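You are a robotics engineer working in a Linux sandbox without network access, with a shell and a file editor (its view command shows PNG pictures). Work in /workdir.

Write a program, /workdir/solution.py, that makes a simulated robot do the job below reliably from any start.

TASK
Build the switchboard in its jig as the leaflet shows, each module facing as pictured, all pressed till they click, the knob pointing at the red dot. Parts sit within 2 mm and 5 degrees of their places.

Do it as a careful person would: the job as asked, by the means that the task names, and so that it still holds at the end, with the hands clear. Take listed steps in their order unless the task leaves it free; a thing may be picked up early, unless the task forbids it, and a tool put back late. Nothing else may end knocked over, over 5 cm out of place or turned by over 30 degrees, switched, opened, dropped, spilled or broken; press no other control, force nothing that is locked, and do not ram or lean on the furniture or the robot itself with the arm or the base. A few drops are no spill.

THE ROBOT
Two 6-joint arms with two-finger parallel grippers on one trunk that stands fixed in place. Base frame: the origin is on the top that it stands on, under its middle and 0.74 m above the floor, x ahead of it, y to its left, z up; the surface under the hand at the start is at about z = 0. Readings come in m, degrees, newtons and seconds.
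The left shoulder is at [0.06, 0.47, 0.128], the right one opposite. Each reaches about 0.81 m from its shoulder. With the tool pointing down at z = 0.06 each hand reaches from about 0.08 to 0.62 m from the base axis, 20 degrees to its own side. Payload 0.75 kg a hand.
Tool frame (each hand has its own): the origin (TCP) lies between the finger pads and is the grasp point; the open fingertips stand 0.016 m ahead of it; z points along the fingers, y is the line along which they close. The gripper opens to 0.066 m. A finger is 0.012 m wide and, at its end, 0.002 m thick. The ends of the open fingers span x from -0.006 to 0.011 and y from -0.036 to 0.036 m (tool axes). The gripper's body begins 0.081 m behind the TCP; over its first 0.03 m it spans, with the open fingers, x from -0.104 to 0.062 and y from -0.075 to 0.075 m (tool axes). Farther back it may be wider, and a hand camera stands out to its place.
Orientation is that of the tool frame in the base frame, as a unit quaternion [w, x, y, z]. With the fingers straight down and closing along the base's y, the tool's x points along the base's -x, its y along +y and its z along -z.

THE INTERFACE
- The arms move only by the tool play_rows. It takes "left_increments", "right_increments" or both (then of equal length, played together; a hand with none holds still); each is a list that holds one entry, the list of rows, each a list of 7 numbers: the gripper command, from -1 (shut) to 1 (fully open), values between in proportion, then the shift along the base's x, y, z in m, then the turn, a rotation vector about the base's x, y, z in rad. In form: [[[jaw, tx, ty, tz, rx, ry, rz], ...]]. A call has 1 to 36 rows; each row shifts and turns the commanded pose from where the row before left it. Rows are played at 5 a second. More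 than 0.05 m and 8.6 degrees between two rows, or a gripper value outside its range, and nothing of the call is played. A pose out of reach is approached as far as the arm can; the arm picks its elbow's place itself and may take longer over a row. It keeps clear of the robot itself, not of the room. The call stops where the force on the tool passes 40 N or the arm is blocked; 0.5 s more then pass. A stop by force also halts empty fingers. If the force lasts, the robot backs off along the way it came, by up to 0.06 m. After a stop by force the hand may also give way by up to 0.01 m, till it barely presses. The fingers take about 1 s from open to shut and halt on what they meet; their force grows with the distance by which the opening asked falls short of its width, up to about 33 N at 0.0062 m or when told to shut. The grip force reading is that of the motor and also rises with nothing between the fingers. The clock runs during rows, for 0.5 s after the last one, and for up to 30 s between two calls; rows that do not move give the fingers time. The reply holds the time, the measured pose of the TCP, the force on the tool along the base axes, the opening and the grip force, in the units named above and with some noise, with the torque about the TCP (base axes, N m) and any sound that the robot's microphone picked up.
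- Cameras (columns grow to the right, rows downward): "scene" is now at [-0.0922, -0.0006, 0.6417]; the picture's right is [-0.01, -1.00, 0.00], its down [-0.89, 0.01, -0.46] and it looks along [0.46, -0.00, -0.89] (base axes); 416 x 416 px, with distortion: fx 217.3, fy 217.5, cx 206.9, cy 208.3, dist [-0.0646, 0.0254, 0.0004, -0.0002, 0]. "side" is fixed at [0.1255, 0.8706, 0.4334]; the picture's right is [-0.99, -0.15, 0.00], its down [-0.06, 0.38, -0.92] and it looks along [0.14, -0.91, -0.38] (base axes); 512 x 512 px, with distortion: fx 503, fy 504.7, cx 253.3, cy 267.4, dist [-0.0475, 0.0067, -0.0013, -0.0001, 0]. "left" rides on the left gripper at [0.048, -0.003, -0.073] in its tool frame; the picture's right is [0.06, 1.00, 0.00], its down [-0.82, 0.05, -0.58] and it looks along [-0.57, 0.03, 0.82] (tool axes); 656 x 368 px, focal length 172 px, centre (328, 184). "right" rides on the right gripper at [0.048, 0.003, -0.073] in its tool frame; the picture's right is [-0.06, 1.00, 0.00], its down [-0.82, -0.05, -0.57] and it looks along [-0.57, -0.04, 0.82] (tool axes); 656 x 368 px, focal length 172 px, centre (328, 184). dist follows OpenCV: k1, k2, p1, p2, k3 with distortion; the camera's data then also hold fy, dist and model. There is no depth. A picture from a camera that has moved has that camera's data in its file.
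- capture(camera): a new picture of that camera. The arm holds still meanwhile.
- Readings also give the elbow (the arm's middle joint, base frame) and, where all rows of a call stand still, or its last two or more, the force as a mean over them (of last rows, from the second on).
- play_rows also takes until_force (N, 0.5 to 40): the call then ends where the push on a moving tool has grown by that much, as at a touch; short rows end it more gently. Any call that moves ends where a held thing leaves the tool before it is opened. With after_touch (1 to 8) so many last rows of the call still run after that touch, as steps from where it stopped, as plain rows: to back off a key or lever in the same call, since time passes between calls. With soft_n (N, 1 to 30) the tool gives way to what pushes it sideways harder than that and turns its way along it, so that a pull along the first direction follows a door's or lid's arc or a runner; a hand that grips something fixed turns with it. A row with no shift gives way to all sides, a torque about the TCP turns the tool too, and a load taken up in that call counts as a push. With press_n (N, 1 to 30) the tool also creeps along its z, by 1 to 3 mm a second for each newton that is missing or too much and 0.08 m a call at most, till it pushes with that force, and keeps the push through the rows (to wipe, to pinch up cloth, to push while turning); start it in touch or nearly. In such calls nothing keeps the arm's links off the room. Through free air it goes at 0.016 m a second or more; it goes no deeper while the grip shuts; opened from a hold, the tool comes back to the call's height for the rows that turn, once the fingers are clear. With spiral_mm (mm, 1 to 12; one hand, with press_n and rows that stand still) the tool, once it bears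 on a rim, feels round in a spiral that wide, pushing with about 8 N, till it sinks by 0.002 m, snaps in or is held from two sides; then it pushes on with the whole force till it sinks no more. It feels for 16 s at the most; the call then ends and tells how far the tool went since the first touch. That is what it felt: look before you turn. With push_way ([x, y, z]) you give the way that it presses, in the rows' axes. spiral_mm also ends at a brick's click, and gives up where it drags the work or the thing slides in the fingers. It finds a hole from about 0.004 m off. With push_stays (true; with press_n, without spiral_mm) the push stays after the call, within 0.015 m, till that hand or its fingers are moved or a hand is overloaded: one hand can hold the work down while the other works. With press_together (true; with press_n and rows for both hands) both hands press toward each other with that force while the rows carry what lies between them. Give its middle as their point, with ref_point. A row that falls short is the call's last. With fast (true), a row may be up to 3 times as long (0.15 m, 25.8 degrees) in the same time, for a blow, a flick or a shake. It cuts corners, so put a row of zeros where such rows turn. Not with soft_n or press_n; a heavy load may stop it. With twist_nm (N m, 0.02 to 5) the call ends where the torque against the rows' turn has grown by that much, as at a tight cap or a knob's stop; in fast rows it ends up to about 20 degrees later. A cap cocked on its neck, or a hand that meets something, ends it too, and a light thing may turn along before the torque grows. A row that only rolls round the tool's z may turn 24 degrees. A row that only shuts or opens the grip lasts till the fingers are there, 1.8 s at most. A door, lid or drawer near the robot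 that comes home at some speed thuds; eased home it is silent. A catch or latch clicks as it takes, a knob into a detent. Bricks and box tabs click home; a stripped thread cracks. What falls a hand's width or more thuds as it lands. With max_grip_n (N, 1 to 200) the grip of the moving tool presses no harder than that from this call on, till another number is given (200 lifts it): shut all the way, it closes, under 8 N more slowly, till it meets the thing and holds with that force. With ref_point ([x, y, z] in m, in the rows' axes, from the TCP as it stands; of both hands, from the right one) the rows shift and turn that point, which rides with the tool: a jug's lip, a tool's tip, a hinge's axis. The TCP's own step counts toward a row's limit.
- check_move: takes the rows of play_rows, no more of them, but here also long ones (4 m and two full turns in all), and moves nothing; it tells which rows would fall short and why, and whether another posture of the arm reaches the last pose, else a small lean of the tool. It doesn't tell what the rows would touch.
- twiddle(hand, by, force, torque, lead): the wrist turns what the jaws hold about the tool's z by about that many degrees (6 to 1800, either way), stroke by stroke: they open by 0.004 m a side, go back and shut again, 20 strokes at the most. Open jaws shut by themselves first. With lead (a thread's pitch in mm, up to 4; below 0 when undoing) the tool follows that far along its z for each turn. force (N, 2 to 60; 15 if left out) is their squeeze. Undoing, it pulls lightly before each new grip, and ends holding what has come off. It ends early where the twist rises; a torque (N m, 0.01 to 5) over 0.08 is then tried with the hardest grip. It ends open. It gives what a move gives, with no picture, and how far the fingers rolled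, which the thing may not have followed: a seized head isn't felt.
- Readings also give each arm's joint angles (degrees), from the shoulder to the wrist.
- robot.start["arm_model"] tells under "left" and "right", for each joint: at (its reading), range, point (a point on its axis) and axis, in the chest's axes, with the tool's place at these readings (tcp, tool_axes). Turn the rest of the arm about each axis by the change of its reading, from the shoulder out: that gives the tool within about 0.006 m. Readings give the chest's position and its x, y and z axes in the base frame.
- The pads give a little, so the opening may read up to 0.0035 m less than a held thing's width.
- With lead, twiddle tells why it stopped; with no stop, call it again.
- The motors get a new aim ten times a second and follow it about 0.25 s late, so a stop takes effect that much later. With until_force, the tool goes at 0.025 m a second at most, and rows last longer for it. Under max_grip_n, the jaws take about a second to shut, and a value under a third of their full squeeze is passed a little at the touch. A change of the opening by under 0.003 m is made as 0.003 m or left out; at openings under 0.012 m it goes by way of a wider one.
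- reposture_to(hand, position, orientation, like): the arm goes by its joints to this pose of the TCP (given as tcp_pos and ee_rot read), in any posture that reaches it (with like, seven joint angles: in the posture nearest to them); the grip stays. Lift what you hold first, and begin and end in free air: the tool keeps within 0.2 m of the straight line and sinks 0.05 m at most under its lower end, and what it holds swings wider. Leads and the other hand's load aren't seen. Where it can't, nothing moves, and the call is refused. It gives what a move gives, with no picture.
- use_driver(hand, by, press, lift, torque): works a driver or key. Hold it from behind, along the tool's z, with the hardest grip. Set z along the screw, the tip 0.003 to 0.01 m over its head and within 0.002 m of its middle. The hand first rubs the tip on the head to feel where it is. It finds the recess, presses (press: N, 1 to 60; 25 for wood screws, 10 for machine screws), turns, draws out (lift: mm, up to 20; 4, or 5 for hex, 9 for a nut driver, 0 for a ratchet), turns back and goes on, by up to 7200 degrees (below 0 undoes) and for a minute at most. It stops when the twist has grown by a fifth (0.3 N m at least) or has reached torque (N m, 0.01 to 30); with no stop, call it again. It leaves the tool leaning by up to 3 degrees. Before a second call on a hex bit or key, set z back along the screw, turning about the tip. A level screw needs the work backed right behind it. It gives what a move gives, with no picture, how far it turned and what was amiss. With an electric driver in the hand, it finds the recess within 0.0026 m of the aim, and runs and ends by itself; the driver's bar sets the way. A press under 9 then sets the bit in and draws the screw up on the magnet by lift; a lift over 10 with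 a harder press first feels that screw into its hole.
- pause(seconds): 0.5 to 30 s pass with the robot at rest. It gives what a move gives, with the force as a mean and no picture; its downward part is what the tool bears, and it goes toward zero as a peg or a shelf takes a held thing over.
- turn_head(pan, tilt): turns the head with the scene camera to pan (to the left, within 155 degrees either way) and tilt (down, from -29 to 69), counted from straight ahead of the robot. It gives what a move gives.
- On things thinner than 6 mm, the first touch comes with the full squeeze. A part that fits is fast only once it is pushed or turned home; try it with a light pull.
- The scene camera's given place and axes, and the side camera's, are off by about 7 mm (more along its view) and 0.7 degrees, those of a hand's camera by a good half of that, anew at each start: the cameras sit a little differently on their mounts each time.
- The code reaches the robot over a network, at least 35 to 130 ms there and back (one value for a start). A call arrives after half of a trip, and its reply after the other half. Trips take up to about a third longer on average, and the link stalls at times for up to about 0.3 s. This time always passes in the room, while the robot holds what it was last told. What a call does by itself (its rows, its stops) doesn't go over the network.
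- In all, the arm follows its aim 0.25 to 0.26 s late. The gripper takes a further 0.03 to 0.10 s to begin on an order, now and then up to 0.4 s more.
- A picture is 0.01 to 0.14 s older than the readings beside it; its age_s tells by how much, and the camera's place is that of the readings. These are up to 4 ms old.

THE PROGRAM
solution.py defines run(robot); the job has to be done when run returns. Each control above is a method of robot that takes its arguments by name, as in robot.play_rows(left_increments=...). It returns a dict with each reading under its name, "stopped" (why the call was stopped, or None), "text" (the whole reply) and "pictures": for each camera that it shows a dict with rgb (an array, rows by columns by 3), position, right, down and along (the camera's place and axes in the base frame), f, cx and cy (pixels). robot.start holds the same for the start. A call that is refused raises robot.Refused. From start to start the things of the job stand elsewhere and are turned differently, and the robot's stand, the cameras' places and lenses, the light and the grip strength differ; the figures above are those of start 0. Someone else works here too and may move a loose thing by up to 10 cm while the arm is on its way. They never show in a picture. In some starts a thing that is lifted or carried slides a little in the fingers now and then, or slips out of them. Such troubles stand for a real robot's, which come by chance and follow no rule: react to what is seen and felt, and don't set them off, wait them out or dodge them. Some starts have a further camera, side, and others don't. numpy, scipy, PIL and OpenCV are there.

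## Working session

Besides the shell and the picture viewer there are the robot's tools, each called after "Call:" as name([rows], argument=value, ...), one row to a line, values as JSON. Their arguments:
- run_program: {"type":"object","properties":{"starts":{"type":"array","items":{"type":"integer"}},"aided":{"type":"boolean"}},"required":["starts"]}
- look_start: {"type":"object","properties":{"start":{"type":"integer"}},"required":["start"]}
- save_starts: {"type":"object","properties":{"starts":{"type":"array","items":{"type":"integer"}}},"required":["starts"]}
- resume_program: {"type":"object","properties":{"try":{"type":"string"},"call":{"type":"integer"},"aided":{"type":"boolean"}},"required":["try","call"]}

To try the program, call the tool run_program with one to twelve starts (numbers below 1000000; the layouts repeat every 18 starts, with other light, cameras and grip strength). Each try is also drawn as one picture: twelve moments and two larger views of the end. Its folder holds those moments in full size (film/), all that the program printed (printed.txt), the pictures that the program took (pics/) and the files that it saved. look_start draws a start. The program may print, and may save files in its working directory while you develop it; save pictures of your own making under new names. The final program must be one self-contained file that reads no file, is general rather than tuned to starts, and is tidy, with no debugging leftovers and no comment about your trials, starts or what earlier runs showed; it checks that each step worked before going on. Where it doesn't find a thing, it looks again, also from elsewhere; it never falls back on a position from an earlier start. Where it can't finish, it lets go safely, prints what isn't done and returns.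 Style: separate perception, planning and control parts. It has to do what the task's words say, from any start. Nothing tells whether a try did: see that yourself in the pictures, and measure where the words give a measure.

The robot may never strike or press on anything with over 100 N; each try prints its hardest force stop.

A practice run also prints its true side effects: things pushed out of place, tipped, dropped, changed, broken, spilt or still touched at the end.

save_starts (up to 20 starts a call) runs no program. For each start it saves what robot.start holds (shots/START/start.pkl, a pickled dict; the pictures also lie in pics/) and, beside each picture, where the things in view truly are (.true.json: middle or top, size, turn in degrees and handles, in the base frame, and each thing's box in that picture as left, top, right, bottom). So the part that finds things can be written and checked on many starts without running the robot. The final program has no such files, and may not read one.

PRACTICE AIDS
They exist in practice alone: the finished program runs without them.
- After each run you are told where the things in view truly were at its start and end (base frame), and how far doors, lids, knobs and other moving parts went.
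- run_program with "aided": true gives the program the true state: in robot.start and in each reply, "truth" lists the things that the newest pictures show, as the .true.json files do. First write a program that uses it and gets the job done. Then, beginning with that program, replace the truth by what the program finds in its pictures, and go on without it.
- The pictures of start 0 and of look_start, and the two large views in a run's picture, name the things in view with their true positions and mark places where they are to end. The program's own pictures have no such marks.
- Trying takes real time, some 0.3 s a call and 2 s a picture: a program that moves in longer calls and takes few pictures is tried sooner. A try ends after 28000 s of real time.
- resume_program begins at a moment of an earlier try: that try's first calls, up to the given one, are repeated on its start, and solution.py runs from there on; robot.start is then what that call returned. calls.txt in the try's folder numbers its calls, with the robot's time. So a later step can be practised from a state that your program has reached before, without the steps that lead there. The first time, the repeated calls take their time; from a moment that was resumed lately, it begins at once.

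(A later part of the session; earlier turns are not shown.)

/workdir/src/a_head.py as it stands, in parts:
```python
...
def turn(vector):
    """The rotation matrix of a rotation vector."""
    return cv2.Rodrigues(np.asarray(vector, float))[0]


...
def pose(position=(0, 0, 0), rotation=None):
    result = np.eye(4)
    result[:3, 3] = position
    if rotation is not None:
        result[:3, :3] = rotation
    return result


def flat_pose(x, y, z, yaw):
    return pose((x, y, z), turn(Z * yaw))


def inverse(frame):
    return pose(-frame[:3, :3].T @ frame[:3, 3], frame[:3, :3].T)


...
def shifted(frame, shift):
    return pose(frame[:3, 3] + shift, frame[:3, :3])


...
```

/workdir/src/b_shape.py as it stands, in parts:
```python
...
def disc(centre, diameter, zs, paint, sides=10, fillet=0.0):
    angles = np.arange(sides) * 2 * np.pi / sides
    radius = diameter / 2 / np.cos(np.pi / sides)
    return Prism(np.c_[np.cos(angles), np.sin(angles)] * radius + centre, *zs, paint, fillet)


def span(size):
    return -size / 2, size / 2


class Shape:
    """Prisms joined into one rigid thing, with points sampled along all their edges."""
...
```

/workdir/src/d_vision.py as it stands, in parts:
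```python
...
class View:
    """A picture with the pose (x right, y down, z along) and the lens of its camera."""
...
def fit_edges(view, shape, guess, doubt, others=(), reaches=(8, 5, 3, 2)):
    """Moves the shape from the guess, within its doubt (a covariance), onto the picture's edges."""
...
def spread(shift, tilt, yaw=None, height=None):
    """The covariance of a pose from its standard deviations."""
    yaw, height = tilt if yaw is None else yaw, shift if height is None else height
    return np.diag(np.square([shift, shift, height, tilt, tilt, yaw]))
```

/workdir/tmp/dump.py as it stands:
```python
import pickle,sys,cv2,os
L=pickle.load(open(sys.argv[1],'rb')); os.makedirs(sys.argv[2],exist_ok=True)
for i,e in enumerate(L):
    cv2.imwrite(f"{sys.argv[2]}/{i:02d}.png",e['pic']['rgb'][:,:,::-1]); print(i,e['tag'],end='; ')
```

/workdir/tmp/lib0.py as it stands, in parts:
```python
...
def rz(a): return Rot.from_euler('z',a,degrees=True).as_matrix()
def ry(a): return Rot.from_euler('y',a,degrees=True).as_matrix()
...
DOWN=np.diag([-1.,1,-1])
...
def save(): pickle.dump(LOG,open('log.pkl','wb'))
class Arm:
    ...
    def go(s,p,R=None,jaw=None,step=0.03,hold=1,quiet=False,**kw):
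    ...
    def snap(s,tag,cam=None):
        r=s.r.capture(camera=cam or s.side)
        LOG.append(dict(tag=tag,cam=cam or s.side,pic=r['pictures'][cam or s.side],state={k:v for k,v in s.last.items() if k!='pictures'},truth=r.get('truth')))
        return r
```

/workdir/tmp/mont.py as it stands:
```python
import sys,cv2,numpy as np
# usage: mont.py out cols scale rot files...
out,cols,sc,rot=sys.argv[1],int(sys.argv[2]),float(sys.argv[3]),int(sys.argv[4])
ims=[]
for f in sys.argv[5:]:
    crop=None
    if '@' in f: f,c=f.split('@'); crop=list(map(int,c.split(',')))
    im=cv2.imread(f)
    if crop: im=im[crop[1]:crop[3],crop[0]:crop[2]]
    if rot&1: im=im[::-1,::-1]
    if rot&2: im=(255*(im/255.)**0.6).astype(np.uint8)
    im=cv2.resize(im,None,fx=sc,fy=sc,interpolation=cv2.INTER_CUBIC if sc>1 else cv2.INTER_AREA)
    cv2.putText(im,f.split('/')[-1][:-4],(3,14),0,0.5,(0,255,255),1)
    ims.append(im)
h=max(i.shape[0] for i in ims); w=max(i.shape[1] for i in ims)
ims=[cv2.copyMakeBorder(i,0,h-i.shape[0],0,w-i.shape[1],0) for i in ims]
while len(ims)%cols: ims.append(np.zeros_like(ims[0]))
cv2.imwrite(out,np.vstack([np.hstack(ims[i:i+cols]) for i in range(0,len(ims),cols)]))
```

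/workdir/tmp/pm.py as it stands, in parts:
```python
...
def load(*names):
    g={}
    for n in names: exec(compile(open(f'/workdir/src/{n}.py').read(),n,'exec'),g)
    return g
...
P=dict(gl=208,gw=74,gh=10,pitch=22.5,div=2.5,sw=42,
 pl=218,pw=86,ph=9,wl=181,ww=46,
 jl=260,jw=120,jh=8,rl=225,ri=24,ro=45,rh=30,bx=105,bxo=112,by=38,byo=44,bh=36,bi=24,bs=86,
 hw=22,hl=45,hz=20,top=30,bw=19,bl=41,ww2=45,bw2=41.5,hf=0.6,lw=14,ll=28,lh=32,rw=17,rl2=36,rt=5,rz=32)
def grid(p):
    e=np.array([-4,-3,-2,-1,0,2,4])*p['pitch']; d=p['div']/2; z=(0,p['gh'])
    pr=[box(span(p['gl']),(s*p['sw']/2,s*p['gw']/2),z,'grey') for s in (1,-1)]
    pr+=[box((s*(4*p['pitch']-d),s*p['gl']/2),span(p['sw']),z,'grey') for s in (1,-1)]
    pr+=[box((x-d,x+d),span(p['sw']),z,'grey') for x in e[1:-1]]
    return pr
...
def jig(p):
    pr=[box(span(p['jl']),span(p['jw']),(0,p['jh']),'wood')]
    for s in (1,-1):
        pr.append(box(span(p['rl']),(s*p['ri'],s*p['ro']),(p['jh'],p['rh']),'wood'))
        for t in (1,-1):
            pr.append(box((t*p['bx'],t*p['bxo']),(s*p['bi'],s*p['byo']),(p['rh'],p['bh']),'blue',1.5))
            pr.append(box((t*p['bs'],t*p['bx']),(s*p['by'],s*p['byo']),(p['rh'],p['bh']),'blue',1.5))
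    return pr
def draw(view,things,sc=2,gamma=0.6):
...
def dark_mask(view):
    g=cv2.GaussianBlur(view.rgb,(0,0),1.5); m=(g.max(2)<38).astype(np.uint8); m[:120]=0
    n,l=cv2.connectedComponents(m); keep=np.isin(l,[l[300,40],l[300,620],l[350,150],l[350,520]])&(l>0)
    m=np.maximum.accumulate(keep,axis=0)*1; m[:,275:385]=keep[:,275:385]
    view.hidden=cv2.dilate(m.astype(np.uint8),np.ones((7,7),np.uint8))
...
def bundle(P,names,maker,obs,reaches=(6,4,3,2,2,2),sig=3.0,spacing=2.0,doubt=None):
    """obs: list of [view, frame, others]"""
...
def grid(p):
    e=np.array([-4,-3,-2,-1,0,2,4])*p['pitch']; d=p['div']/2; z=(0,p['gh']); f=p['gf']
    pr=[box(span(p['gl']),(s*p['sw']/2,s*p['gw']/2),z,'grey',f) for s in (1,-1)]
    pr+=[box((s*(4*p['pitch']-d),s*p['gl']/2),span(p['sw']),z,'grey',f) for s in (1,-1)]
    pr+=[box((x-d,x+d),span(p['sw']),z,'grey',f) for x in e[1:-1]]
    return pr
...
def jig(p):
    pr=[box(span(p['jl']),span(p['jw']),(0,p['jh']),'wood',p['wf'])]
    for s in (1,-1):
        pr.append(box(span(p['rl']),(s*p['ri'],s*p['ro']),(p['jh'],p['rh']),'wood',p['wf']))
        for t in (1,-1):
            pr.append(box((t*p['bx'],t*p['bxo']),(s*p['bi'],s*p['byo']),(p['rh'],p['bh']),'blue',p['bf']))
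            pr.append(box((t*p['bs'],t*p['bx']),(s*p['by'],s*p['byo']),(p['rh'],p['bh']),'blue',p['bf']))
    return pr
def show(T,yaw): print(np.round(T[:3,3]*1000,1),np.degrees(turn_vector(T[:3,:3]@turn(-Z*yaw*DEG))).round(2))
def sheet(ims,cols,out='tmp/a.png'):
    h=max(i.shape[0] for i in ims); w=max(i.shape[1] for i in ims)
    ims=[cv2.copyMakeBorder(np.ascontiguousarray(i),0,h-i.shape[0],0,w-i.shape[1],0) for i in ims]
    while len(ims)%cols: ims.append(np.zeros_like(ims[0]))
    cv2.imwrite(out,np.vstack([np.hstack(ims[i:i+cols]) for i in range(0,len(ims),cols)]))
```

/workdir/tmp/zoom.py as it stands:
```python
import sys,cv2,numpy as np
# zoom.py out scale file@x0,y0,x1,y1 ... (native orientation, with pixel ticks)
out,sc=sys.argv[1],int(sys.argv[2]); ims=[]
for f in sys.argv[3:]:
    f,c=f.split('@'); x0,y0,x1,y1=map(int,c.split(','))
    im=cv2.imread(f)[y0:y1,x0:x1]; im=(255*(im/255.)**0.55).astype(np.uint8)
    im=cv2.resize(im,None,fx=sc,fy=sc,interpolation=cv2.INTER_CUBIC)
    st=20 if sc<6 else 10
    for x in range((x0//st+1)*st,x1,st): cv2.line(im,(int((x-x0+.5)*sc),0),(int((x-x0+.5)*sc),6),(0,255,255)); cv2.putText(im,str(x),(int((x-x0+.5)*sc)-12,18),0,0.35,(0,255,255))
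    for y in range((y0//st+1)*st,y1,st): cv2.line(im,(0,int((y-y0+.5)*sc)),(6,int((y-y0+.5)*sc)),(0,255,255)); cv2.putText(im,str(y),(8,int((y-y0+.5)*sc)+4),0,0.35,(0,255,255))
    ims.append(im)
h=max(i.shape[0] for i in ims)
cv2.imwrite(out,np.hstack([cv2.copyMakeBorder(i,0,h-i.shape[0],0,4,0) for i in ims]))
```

View /workdir/tmp/a.png

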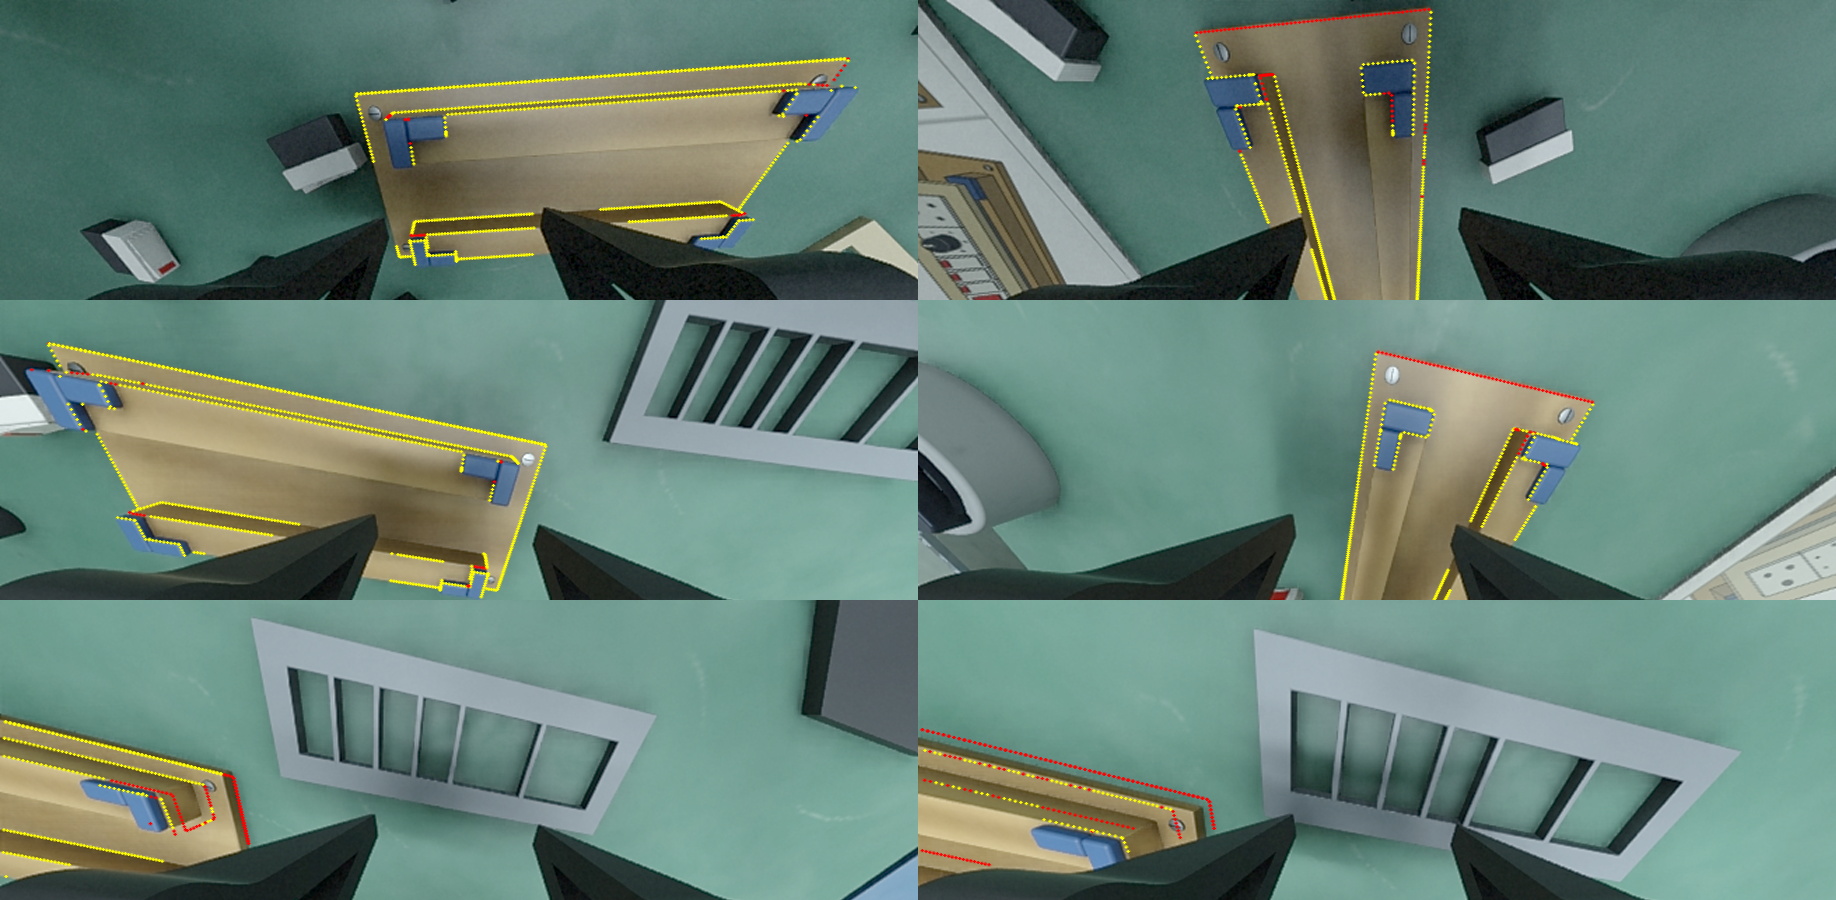

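```bash
cd /workdir; cat >> tmp/pm.py <<'E'
P.update(gw=73.5,gf=0,pf=0,pitch=23.03,div=2.65,sw=42.3,wl=185,ww=46.7,jl=268,jw=115.6,jh=8,rl=230,ri=23.9,ro=47.8,rh=28.2,bx=104.6,bxo=115.3,by=37.4,byo=47.7,bh=34.7,bi=24,bs=85,bf=1.8,wf=0.4,
 hw=22.4,bw=19.2,bl=41.3,ww2=45.4,bw2=42,hf=0.4,ph1=2,pz=31,kd=25,kh=13.5,kw=2.4,k0=1,k1=12,kf=0.8,sd=6,sh=38)
def core(p,wide):
    w,b=(p['ww2'],p['bw2']) if wide else (p['hw'],p['bw'])
    return [box(span(w),span(p['hl']),(p['hz'],p['top']),'white',p['hf']),box(span(b),span(p['bl']),(0,p['hz']),'dark',p['hf'])]
def pilot(p): return core(p,0)+[box(span(p['lw']),span(p['ll']),(p['top'],p['lh']),'red',p['hf'])]
P.update(mw=10,m0=11,m1=16,rz=32.2,sgn=1)
def rocker(p):
    F=pose((0,0,p['rz']*MM),turn(X*p['rt']*DEG))
    return core(p,0)+[box(span(p['rw']),span(p['rl2']),(-4,0),'white',p['hf'],F),box(span(p['mw']),(p['m0'],p['m1']),(0,0.1),'red',0,F)]
P.update(ey=11,ed=7.5,ox=9.5,oy=-9,od=5.5,dr=17.5,rd=4.4)
def outlet(p):
    z=(p['top'],p['top']+.1)
    return core(p,1)+[disc((0,p['ey']),p['ed'],z,'dark')]+[disc((s*p['ox'],p['oy']),p['od'],z,'dark') for s in (1,-1)]
def regulator(p):
    z=(p['top'],p['top']+.1)
    return core(p,1)+[disc((0,0),p['sd'],(p['top'],p['sh']),'dark',12),disc((0,p['dr']),p['rd'],z,'red')]
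def knob(p):
    return [disc((0,0),p['kd'],(0,p['kh']),'dark',32,p['kf']),box(span(p['kw']),(p['k0'],p['k1']),(p['kh'],p['kh']+.4),'white')]
def lying(x,y,yaw,side):
    R=turn(Z*yaw*DEG)@turn(Y*side*85*DEG)
    return pose(np.array([x,y,0.011])-R@np.array([0,0,.0165]),R)
def best_fit(v,sh,Ts,doubt,reaches=(10,8,5,3,2),r=0.008):
    return max((fit_edges(v,sh,shifted(T,[a,b,0]),doubt,reaches=reaches) for T in Ts for a in (-r,0,r) for b in (-r,0,r)),key=lambda f:f.agreement)
E
cat > tmp/t1.py <<'E'
import sys,pickle,time; sys.path.insert(0,'tmp')
from pm import *
np.set_printoptions(precision=2,suppress=True,linewidth=200)
L=pickle.load(open('runs/003_start0/log.pkl','rb'))
V={i:View(L[i]['pic']) for i in range(1,27)}
for v in V.values(): dark_mask(v)
def err(i,T):
    t=np.eye(4); s=L[i]['cam']; t[:3,3]=L[i]['state'][s+'_tcp_pos']
    E=pose((0,0,0),turn(np.radians([1.2,-3.2,-8] if s=='left' else [-1.8,1.8,-2])))
    return shifted(t@E@inverse(t)@T,[0.008,0,0] if s=='left' else [0,0,0])
obs=[]
for i in (12,13,14,15,16,17,18,19,20,21):
    f=best_fit(V[i],Shape(jig(P)),[err(i,flat_pose(0.334,-0.04,0,-88*DEG))],spread(.01,.03),(15,10,6,4,3)); obs.append([V[i],f.frame]); print(round(f.agreement,2),end=' ')
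bundle(P,'jl jw jh rl ri ro rh bxo by byo bh bi bs bf wf'.split(),jig,obs,reaches=(4,4,3,2,2),sig=1)
for o in obs: show(o[1],-88)
for i,o in zip((20,21),obs[8:]):
    g=best_fit(V[i],Shape(grid(P)),[err(i,flat_pose(.228,.243,0,94*DEG))],spread(.01,.1)).frame; show(inverse(g)@o[1],180)
ims=[]
def run(idx,maker,Ts,names):
    obs=[]
    for i in idx:
        f=best_fit(V[i],Shape(maker(P),1.5),[err(i,T) for T in Ts],spread(.01,.03)); obs.append([V[i],f.frame]); print(round(f.agreement,2),end=' ')
    bundle(P,names.split(),maker,obs,reaches=(4,3,3,2,2),spacing=1.5,sig=1,doubt=[1/.002**2]*3+[1/.01**2]*3)
    for o in obs:
        show(o[1],0); ims.append(draw(o[0],[(Shape(maker(P),1.5),o[1])],sc=3)[60:540,750:1200])
run((1,2),pilot,[lying(.222,-.102,a,1) for a in (-67,113)],'bl hz ll lh hf')
run((3,4,5),rocker,[lying(.371,-.369,a,s) for a in (-105,75,-15,165) for s in (1,-1)],'bl hz hw rl2 rt rz rw m0 m1')
run((8,9),outlet,[flat_pose(.192,-.292,0,153*DEG)],'ww2 ey ed ox oy od')
run((10,11),regulator,[flat_pose(.13,-.191,0,57*DEG)],'ww2 dr rd sd')
run((6,7),knob,[flat_pose(.404,-.283,0,-153*DEG)],'kw k0 k1')
sheet(ims,4)
E
python3 tmp/t1.py
```

```text
0.95 0.94 0.91 0.89 0.93 0.96 0.95 0.98 0.93 0.91 agree 0.941 rms 0.152 jl=269.14(0.19) jw=115.14(0.10) jh=7.76(0.19) rl=229.92(0.21) ri=23.46(0.07) ro=48.08(0.05) rh=28.12(0.21) bxo=115.82(0.10) by=37.32(0.06) byo=47.74(0.09) bh=34.20(0.22) bi=23.96(0.07) bs=85.12(0.08) bf=2.00(0.21) wf=1.45(0.13)
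[338.3 -37.9  -4.2] [-1.52  1.98 -1.55]
[334.2 -37.3  -4.3] [-2.17  1.65 -1.5 ]
[337.8 -37.2  -2.1] [-2.19  1.82 -1.56]
[339.7 -38.6  -1.9] [-1.64  1.98 -1.51]
[337.7 -39.4  -2.4] [-1.79  1.75 -1.5 ]
[337.8 -36.1  -0.5] [ 0.93 -3.62 -8.85]
[334.5 -41.8   1.1] [ 0.97 -3.65 -8.66]
[343.9 -36.8   0.2] [ 0.76 -3.74 -8.33]
[308.7 -34.2   0.4] [ 1.88 -2.38 -9.42]
[308.8 -44.8   3. ] [ -0.91  -1.17 -11.25]
[-273.9  -88.7    4.8] [ 0.82 -0.59 -3.65]
[-281.6  -86.6    5.9] [ 2.06  2.1  -5.13]
0.75 0.69 agree 0.958 rms 0.149 bl=41.08(0.16) hz=18.14(0.07) ll=27.78(0.45) lh=32.29(0.09) hf=-0.16(0.20)
[ 232.3 -123.9    6.5] [-83.22  55.99  88.59]
[ 228.  -125.4    6.5] [-81.38  55.92  90.22]
0.86 0.93 0.82 agree 0.923 rms 0.186 bl=41.31(0.18) hz=18.26(0.08) hw=22.16(0.43) rl2=38.62(0.22) rt=3.87(0.21) rz=32.59(0.08) rw=16.49(0.43) m0=11.44(0.15) m1=17.76(0.24)
[ 363.3 -386.2    5.6] [-78.22 -57.9  -81.32]
[ 366.  -387.8    7.5] [-78.98 -58.37 -80.18]
[ 364.2 -390.5    4.3] [-77.71 -57.42 -81.32]
0.9 0.87 agree 1.0 rms 0.115 ww2=45.21(0.12) ey=12.04(0.08) ed=8.00(0.10) ox=9.59(0.08) oy=-9.19(0.09) od=5.65(0.11)
[ 191.3 -297.9   -3. ] [  1.79   2.66 153.72]
[ 193.6 -299.8   -4. ] [  1.56   2.76 153.8 ]
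0.99 0.99 agree 0.99 rms 0.12 ww2=44.99(0.12) dr=17.50(0.11) rd=4.48(0.14) sd=5.60(0.11)
[ 135.  -202.6   -4.6] [-0.92  2.55 57.82]
[ 133.6 -200.    -3. ] [-1.86  3.44 57.67]
0.97 0.95 agree 0.974 rms 0.151 kw=2.63(0.13) k0=1.05(0.13) k1=11.63(0.18)
[ 403.7 -288.4   -2.5] [  -3.13   -1.94 -154.78]
[ 402.9 -285.    -1.8] [  -3.72   -0.99 -154.19]
```

View /workdir/tmp/a.png

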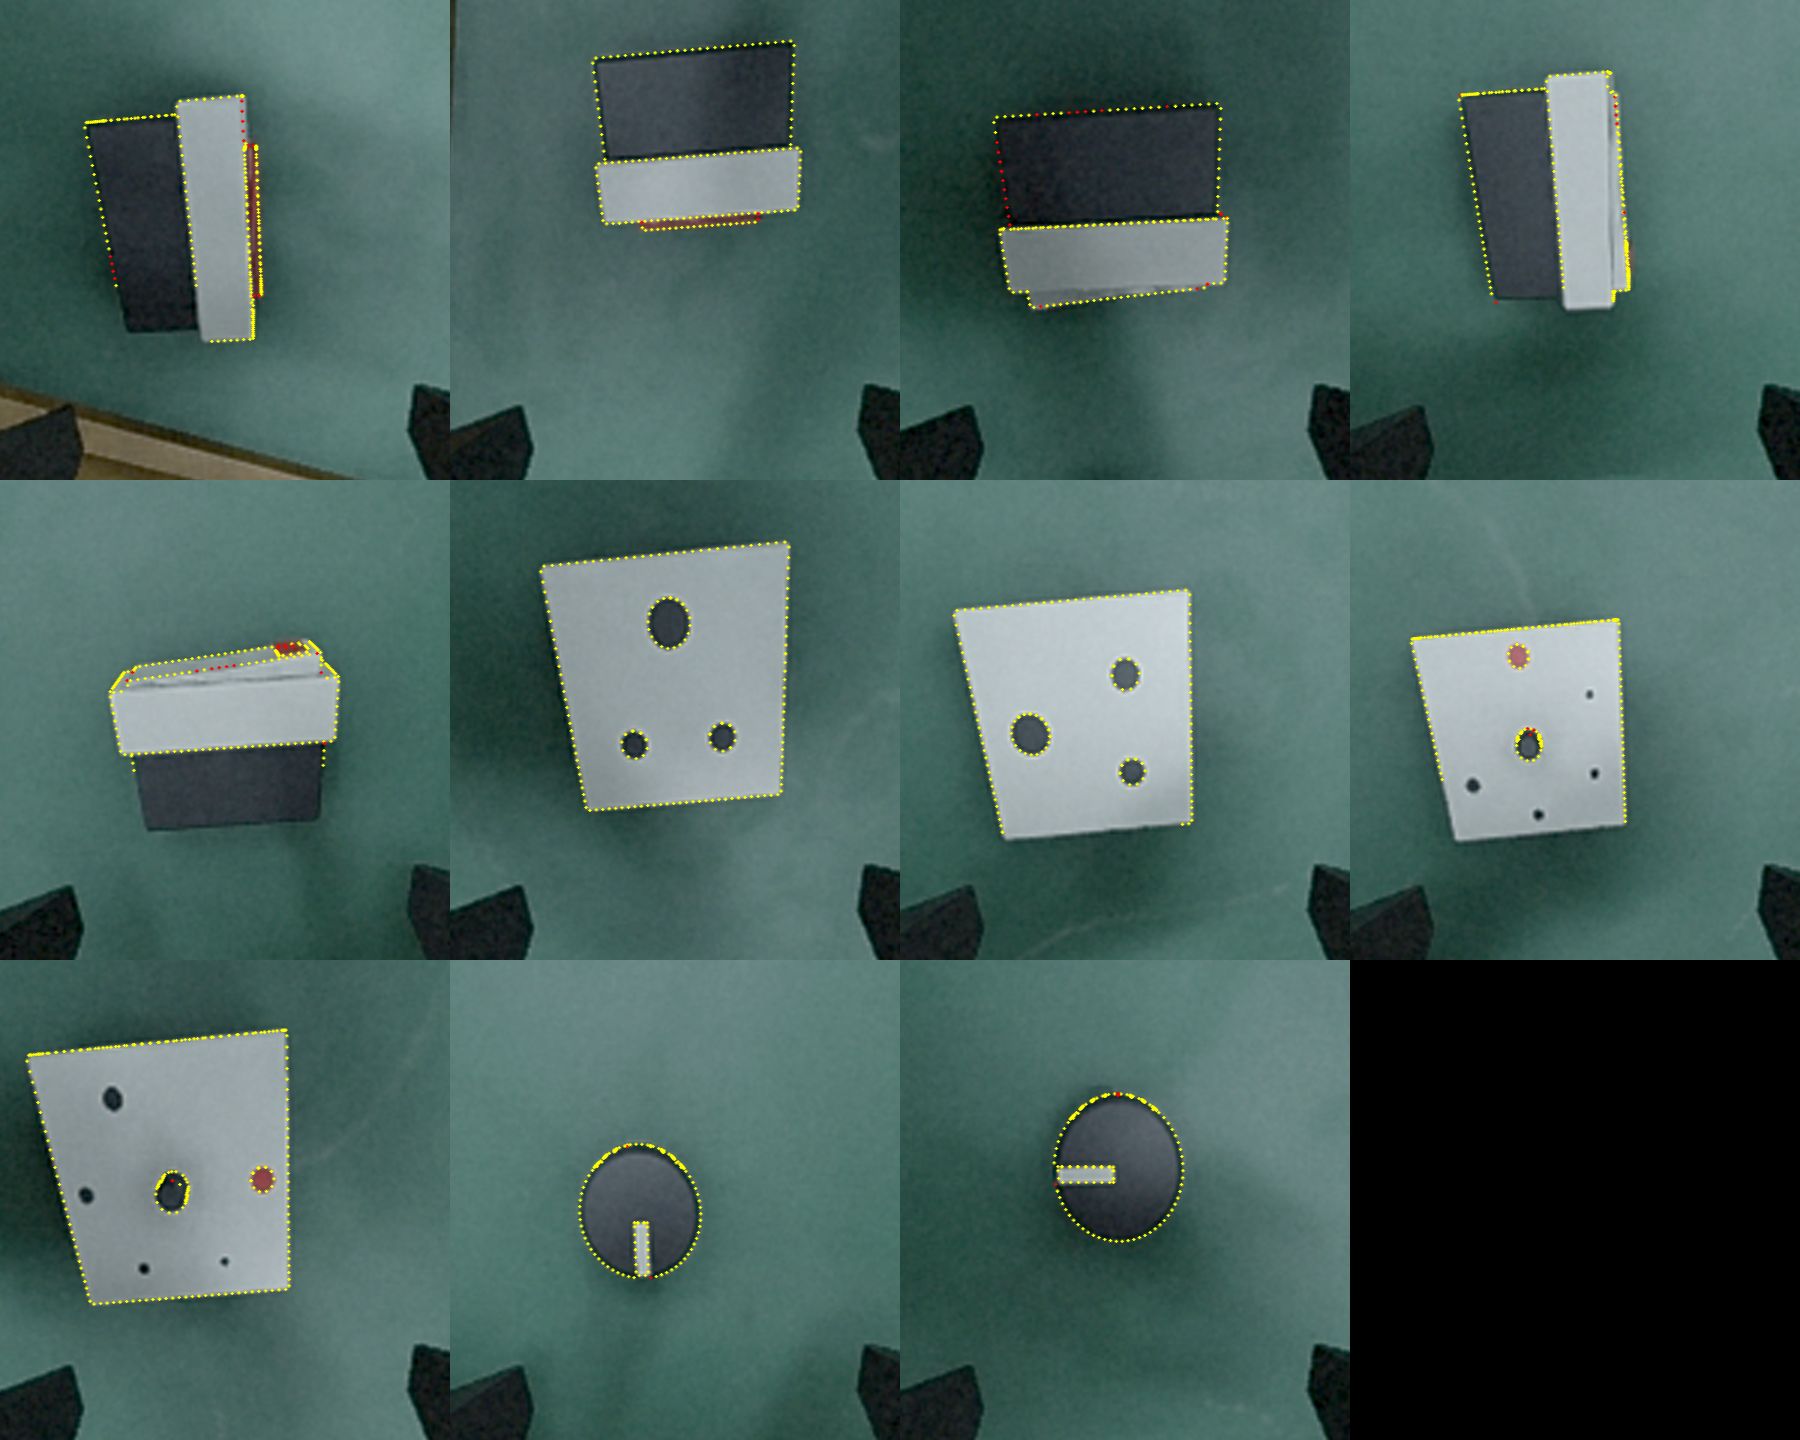

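```bash
cd /workdir; cat tmp/lib0.py > solution.py; cat >> solution.py <<'E'
def run(robot):
    L=Arm(robot,'left'); R=Arm(robot,'right')
    T={}
    for t in robot.start['truth']: T.setdefault(t['name'],t)
    L.go([0.25,0.3,0.2],quiet=True); R.go([0.25,-0.3,0.2],quiet=True); L.snap('scene','scene')
    lf=T['switchboard leaflet']['centre']
    rng=np.random.default_rng(1)
    for A,sg in ((R,-1),(L,1)):
        if A is R:
            A.go([lf[0]-0.13,lf[1]-0.11,0.12],ry(-25)@DOWN,quiet=True); A.snap('leaflet')
            A.go([lf[0]-0.09,lf[1]-0.13,0.07],ry(-15)@DOWN,quiet=True); A.snap('leaflet')
            A.go([0.3,-0.2,0.15],DOWN,quiet=True)
        A.go([0.3,sg*0.3,0.12],ry(30)@DOWN,quiet=True)
        for j in (1,0.5,0,-0.5,-1):
            A.go(A.p,jaw=j,hold=6,quiet=True); A.snap('finger')
        A.go(A.p,DOWN,jaw=1,quiet=True)
        # views of the jig from varied postures
        for k in range(14):
            yaw=[0,40,90,130,90,30,-20,-60,-20,0,60,100,45,0][k]*(-sg)
            tilt=[0,0,0,0,25,-20,0,0,25,-20,0,35,-15,0][k]
            Rt=rz(yaw)@ry(tilt)@DOWN
            h=[0.1,0.13,0.1,0.12,0.12,0.1,0.15,0.1,0.11,0.13,0.18,0.12,0.1,0.1][k]
            c=np.array([0.32,sg*0.07,0.03])+[rng.uniform(-.02,.02),sg*rng.uniform(0,.03),0]
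            look=Rt@np.array([-0.1,0,1]); cam=c-look*(h+0.05)/-look[2]
            A.go(cam-Rt@np.array([0.048,0,-0.073]),Rt,quiet=True); A.snap('jig')
        A.go([0.25,sg*0.3,0.2],DOWN,quiet=True)
    for A,name in ((L,'module grid'),(L,'face plate'),(R,'outlet module'),(R,'fan regulator')):
        for yaw,tilt in ((0,0),(-70 if A is L else 70,0),(30 if A is L else -30,20)):
            Rt=rz(yaw)@ry(tilt)@DOWN; c=np.array(T[name]['centre'])
            look=Rt@np.array([-0.1,0,1]); cam=c-look*0.16/-look[2]
            A.go(cam-Rt@np.array([0.048,0,-0.073]),Rt,quiet=True); A.snap(name)
    save()
E
```

```text
(no output)
```

Call:
run_program(starts=[0,4,9], aided=true)

```text
start 0: the program ran to its end; ended at 143 s after 114 calls; force stops 0; side effects: none; picture: runs/005_start0/film.png
truly, at the start (base frame, m): module grid middle [0.228, 0.243, 0.005], turned 94.0 degrees; pilot light middle [0.222, -0.102, 0.011], turned -67.0 degrees; rocker switch middle [0.31, -0.195, 0.011], turned -166.0 degrees; rocker switch middle [0.371, -0.369, 0.011], turned -105.0 degrees; rocker switch middle [0.471, -0.175, 0.011], turned -147.0 degrees; fan regulator middle [0.13, -0.191, 0.019], turned 57.0 degrees; outlet module middle [0.192, -0.292, 0.015], turned 153.0 degrees; regulator knob middle [0.404, -0.283, 0.007], turned -153.0 degrees; face plate middle [0.48, 0.301, 0.005], turned -120.0 degrees; switchboard leaflet middle [0.633, -0.078, 0.133], turned -95.0 degrees
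truly, at the end (base frame, m): module grid middle [0.228, 0.243, 0.005], turned 94.0 degrees; pilot light middle [0.222, -0.102, 0.011], turned -67.0 degrees; rocker switch middle [0.31, -0.195, 0.011], turned -166.0 degrees; rocker switch middle [0.371, -0.369, 0.011], turned -105.0 degrees; rocker switch middle [0.471, -0.175, 0.011], turned -147.0 degrees; fan regulator middle [0.13, -0.191, 0.019], turned 57.0 degrees; outlet module middle [0.192, -0.292, 0.015], turned 153.0 degrees; regulator knob middle [0.404, -0.283, 0.007], turned -153.0 degrees; face plate middle [0.48, 0.301, 0.005], turned -120.0 degrees; switchboard leaflet middle [0.633, -0.078, 0.133], turned -95.0 degrees

start 4: the program ran to its end; ended at 140 s after 114 calls; force stops 0; side effects: none; picture: runs/005_start4/film.png
truly, at the start (base frame, m): module grid middle [0.145, 0.244, 0.005], turned -19.0 degrees; pilot light middle [0.137, -0.208, 0.011], turned -85.0 degrees; rocker switch middle [0.29, -0.17, 0.011], turned -114.0 degrees; rocker switch middle [0.343, -0.444, 0.011], turned 135.0 degrees; rocker switch middle [0.425, -0.031, 0.011], turned 82.0 degrees; fan regulator middle [0.206, 0.012, 0.019], turned 76.0 degrees; outlet module middle [0.366, -0.272, 0.015], turned 111.0 degrees; regulator knob middle [0.45, -0.155, 0.007], turned -162.0 degrees; face plate middle [0.414, 0.338, 0.005], turned 59.0 degrees; switchboard leaflet middle [0.653, 0.086, 0.133], turned -85.0 degrees
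truly, at the end (base frame, m): module grid middle [0.145, 0.244, 0.005], turned -19.0 degrees; pilot light middle [0.137, -0.208, 0.011], turned -85.0 degrees; rocker switch middle [0.29, -0.17, 0.011], turned -114.0 degrees; rocker switch middle [0.343, -0.444, 0.011], turned 135.0 degrees; rocker switch middle [0.425, -0.031, 0.011], turned 82.0 degrees; fan regulator middle [0.206, 0.012, 0.019], turned 76.0 degrees; outlet module middle [0.366, -0.272, 0.015], turned 111.0 degrees; regulator knob middle [0.45, -0.155, 0.007], turned -162.0 degrees; face plate middle [0.414, 0.338, 0.005], turned 59.0 degrees; switchboard leaflet middle [0.653, 0.086, 0.133], turned -85.0 degrees

start 9: the program ran to its end; ended at 144 s after 114 calls; force stops 0; side effects: none; picture: runs/005_start9/film.png
truly, at the start (base frame, m): module grid middle [0.164, 0.186, 0.005], turned 77.0 degrees; pilot light middle [0.48, -0.114, 0.011], turned -93.0 degrees; rocker switch middle [0.224, -0.164, 0.011], turned 78.0 degrees; rocker switch middle [0.163, -0.299, 0.011], turned 64.0 degrees; rocker switch middle [0.34, -0.184, 0.011], turned 94.0 degrees; fan regulator middle [0.354, -0.287, 0.019], turned -69.0 degrees; outlet module middle [0.453, -0.288, 0.015], turned -87.0 degrees; regulator knob middle [0.407, -0.17, 0.007], turned 67.0 degrees; face plate middle [0.38, 0.411, 0.005], turned -107.0 degrees; switchboard leaflet middle [0.646, 0.035, 0.133], turned -93.0 degrees
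truly, at the end (base frame, m): module grid middle [0.14, 0.238, 0.005], turned 79.0 degrees; pilot light middle [0.48, -0.114, 0.011], turned -93.0 degrees; rocker switch middle [0.224, -0.164, 0.011], turned 78.0 degrees; rocker switch middle [0.163, -0.299, 0.011], turned 64.0 degrees; rocker switch middle [0.34, -0.184, 0.011], turned 94.0 degrees; fan regulator middle [0.354, -0.287, 0.019], turned -69.0 degrees; outlet module middle [0.453, -0.288, 0.015], turned -87.0 degrees; regulator knob middle [0.407, -0.17, 0.007], turned 67.0 degrees; face plate middle [0.38, 0.411, 0.005], turned -107.0 degrees; switchboard leaflet middle [0.646, 0.035, 0.133], turned -93.0 degrees; green spool middle [0.449, 0.89, 0.031], turned -180.0 degrees
```

```bash
cd /workdir; ls runs; for r in runs/00[5-7]*; do python3 tmp/dump.py $r/log.pkl d${r:7:1} >/dev/null; done; python3 tmp/mont.py tmp/a.png 3 2.2 3 d5/02.png@180,60,470,260 d6/02.png@180,60,470,260 d7/02.png@180,60,470,260;  python3 tmp/zoom.py tmp/b.png 2 d5/22.png@0,120,656,368 d5/26.png@180,120,480,368
```

```text
002_start0
003_start0
004_start0
005_start0
005_start4
005_start9[ WARN:0@0.036] global loadsave.cpp:275 findDecoder imread_('d6/02.png'): can't open/read file: check file path/integrity
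Traceback (most recent call last):
  File "/workdir/tmp/mont.py", line 9, in <module>
    if crop: im=im[crop[1]:crop[3],crop[0]:crop[2]]
                ~~^^^^^^^^^^^^^^^^^^^^^^^^^^^^^^^^^
TypeError: 'NoneType' object is not subscriptable
```

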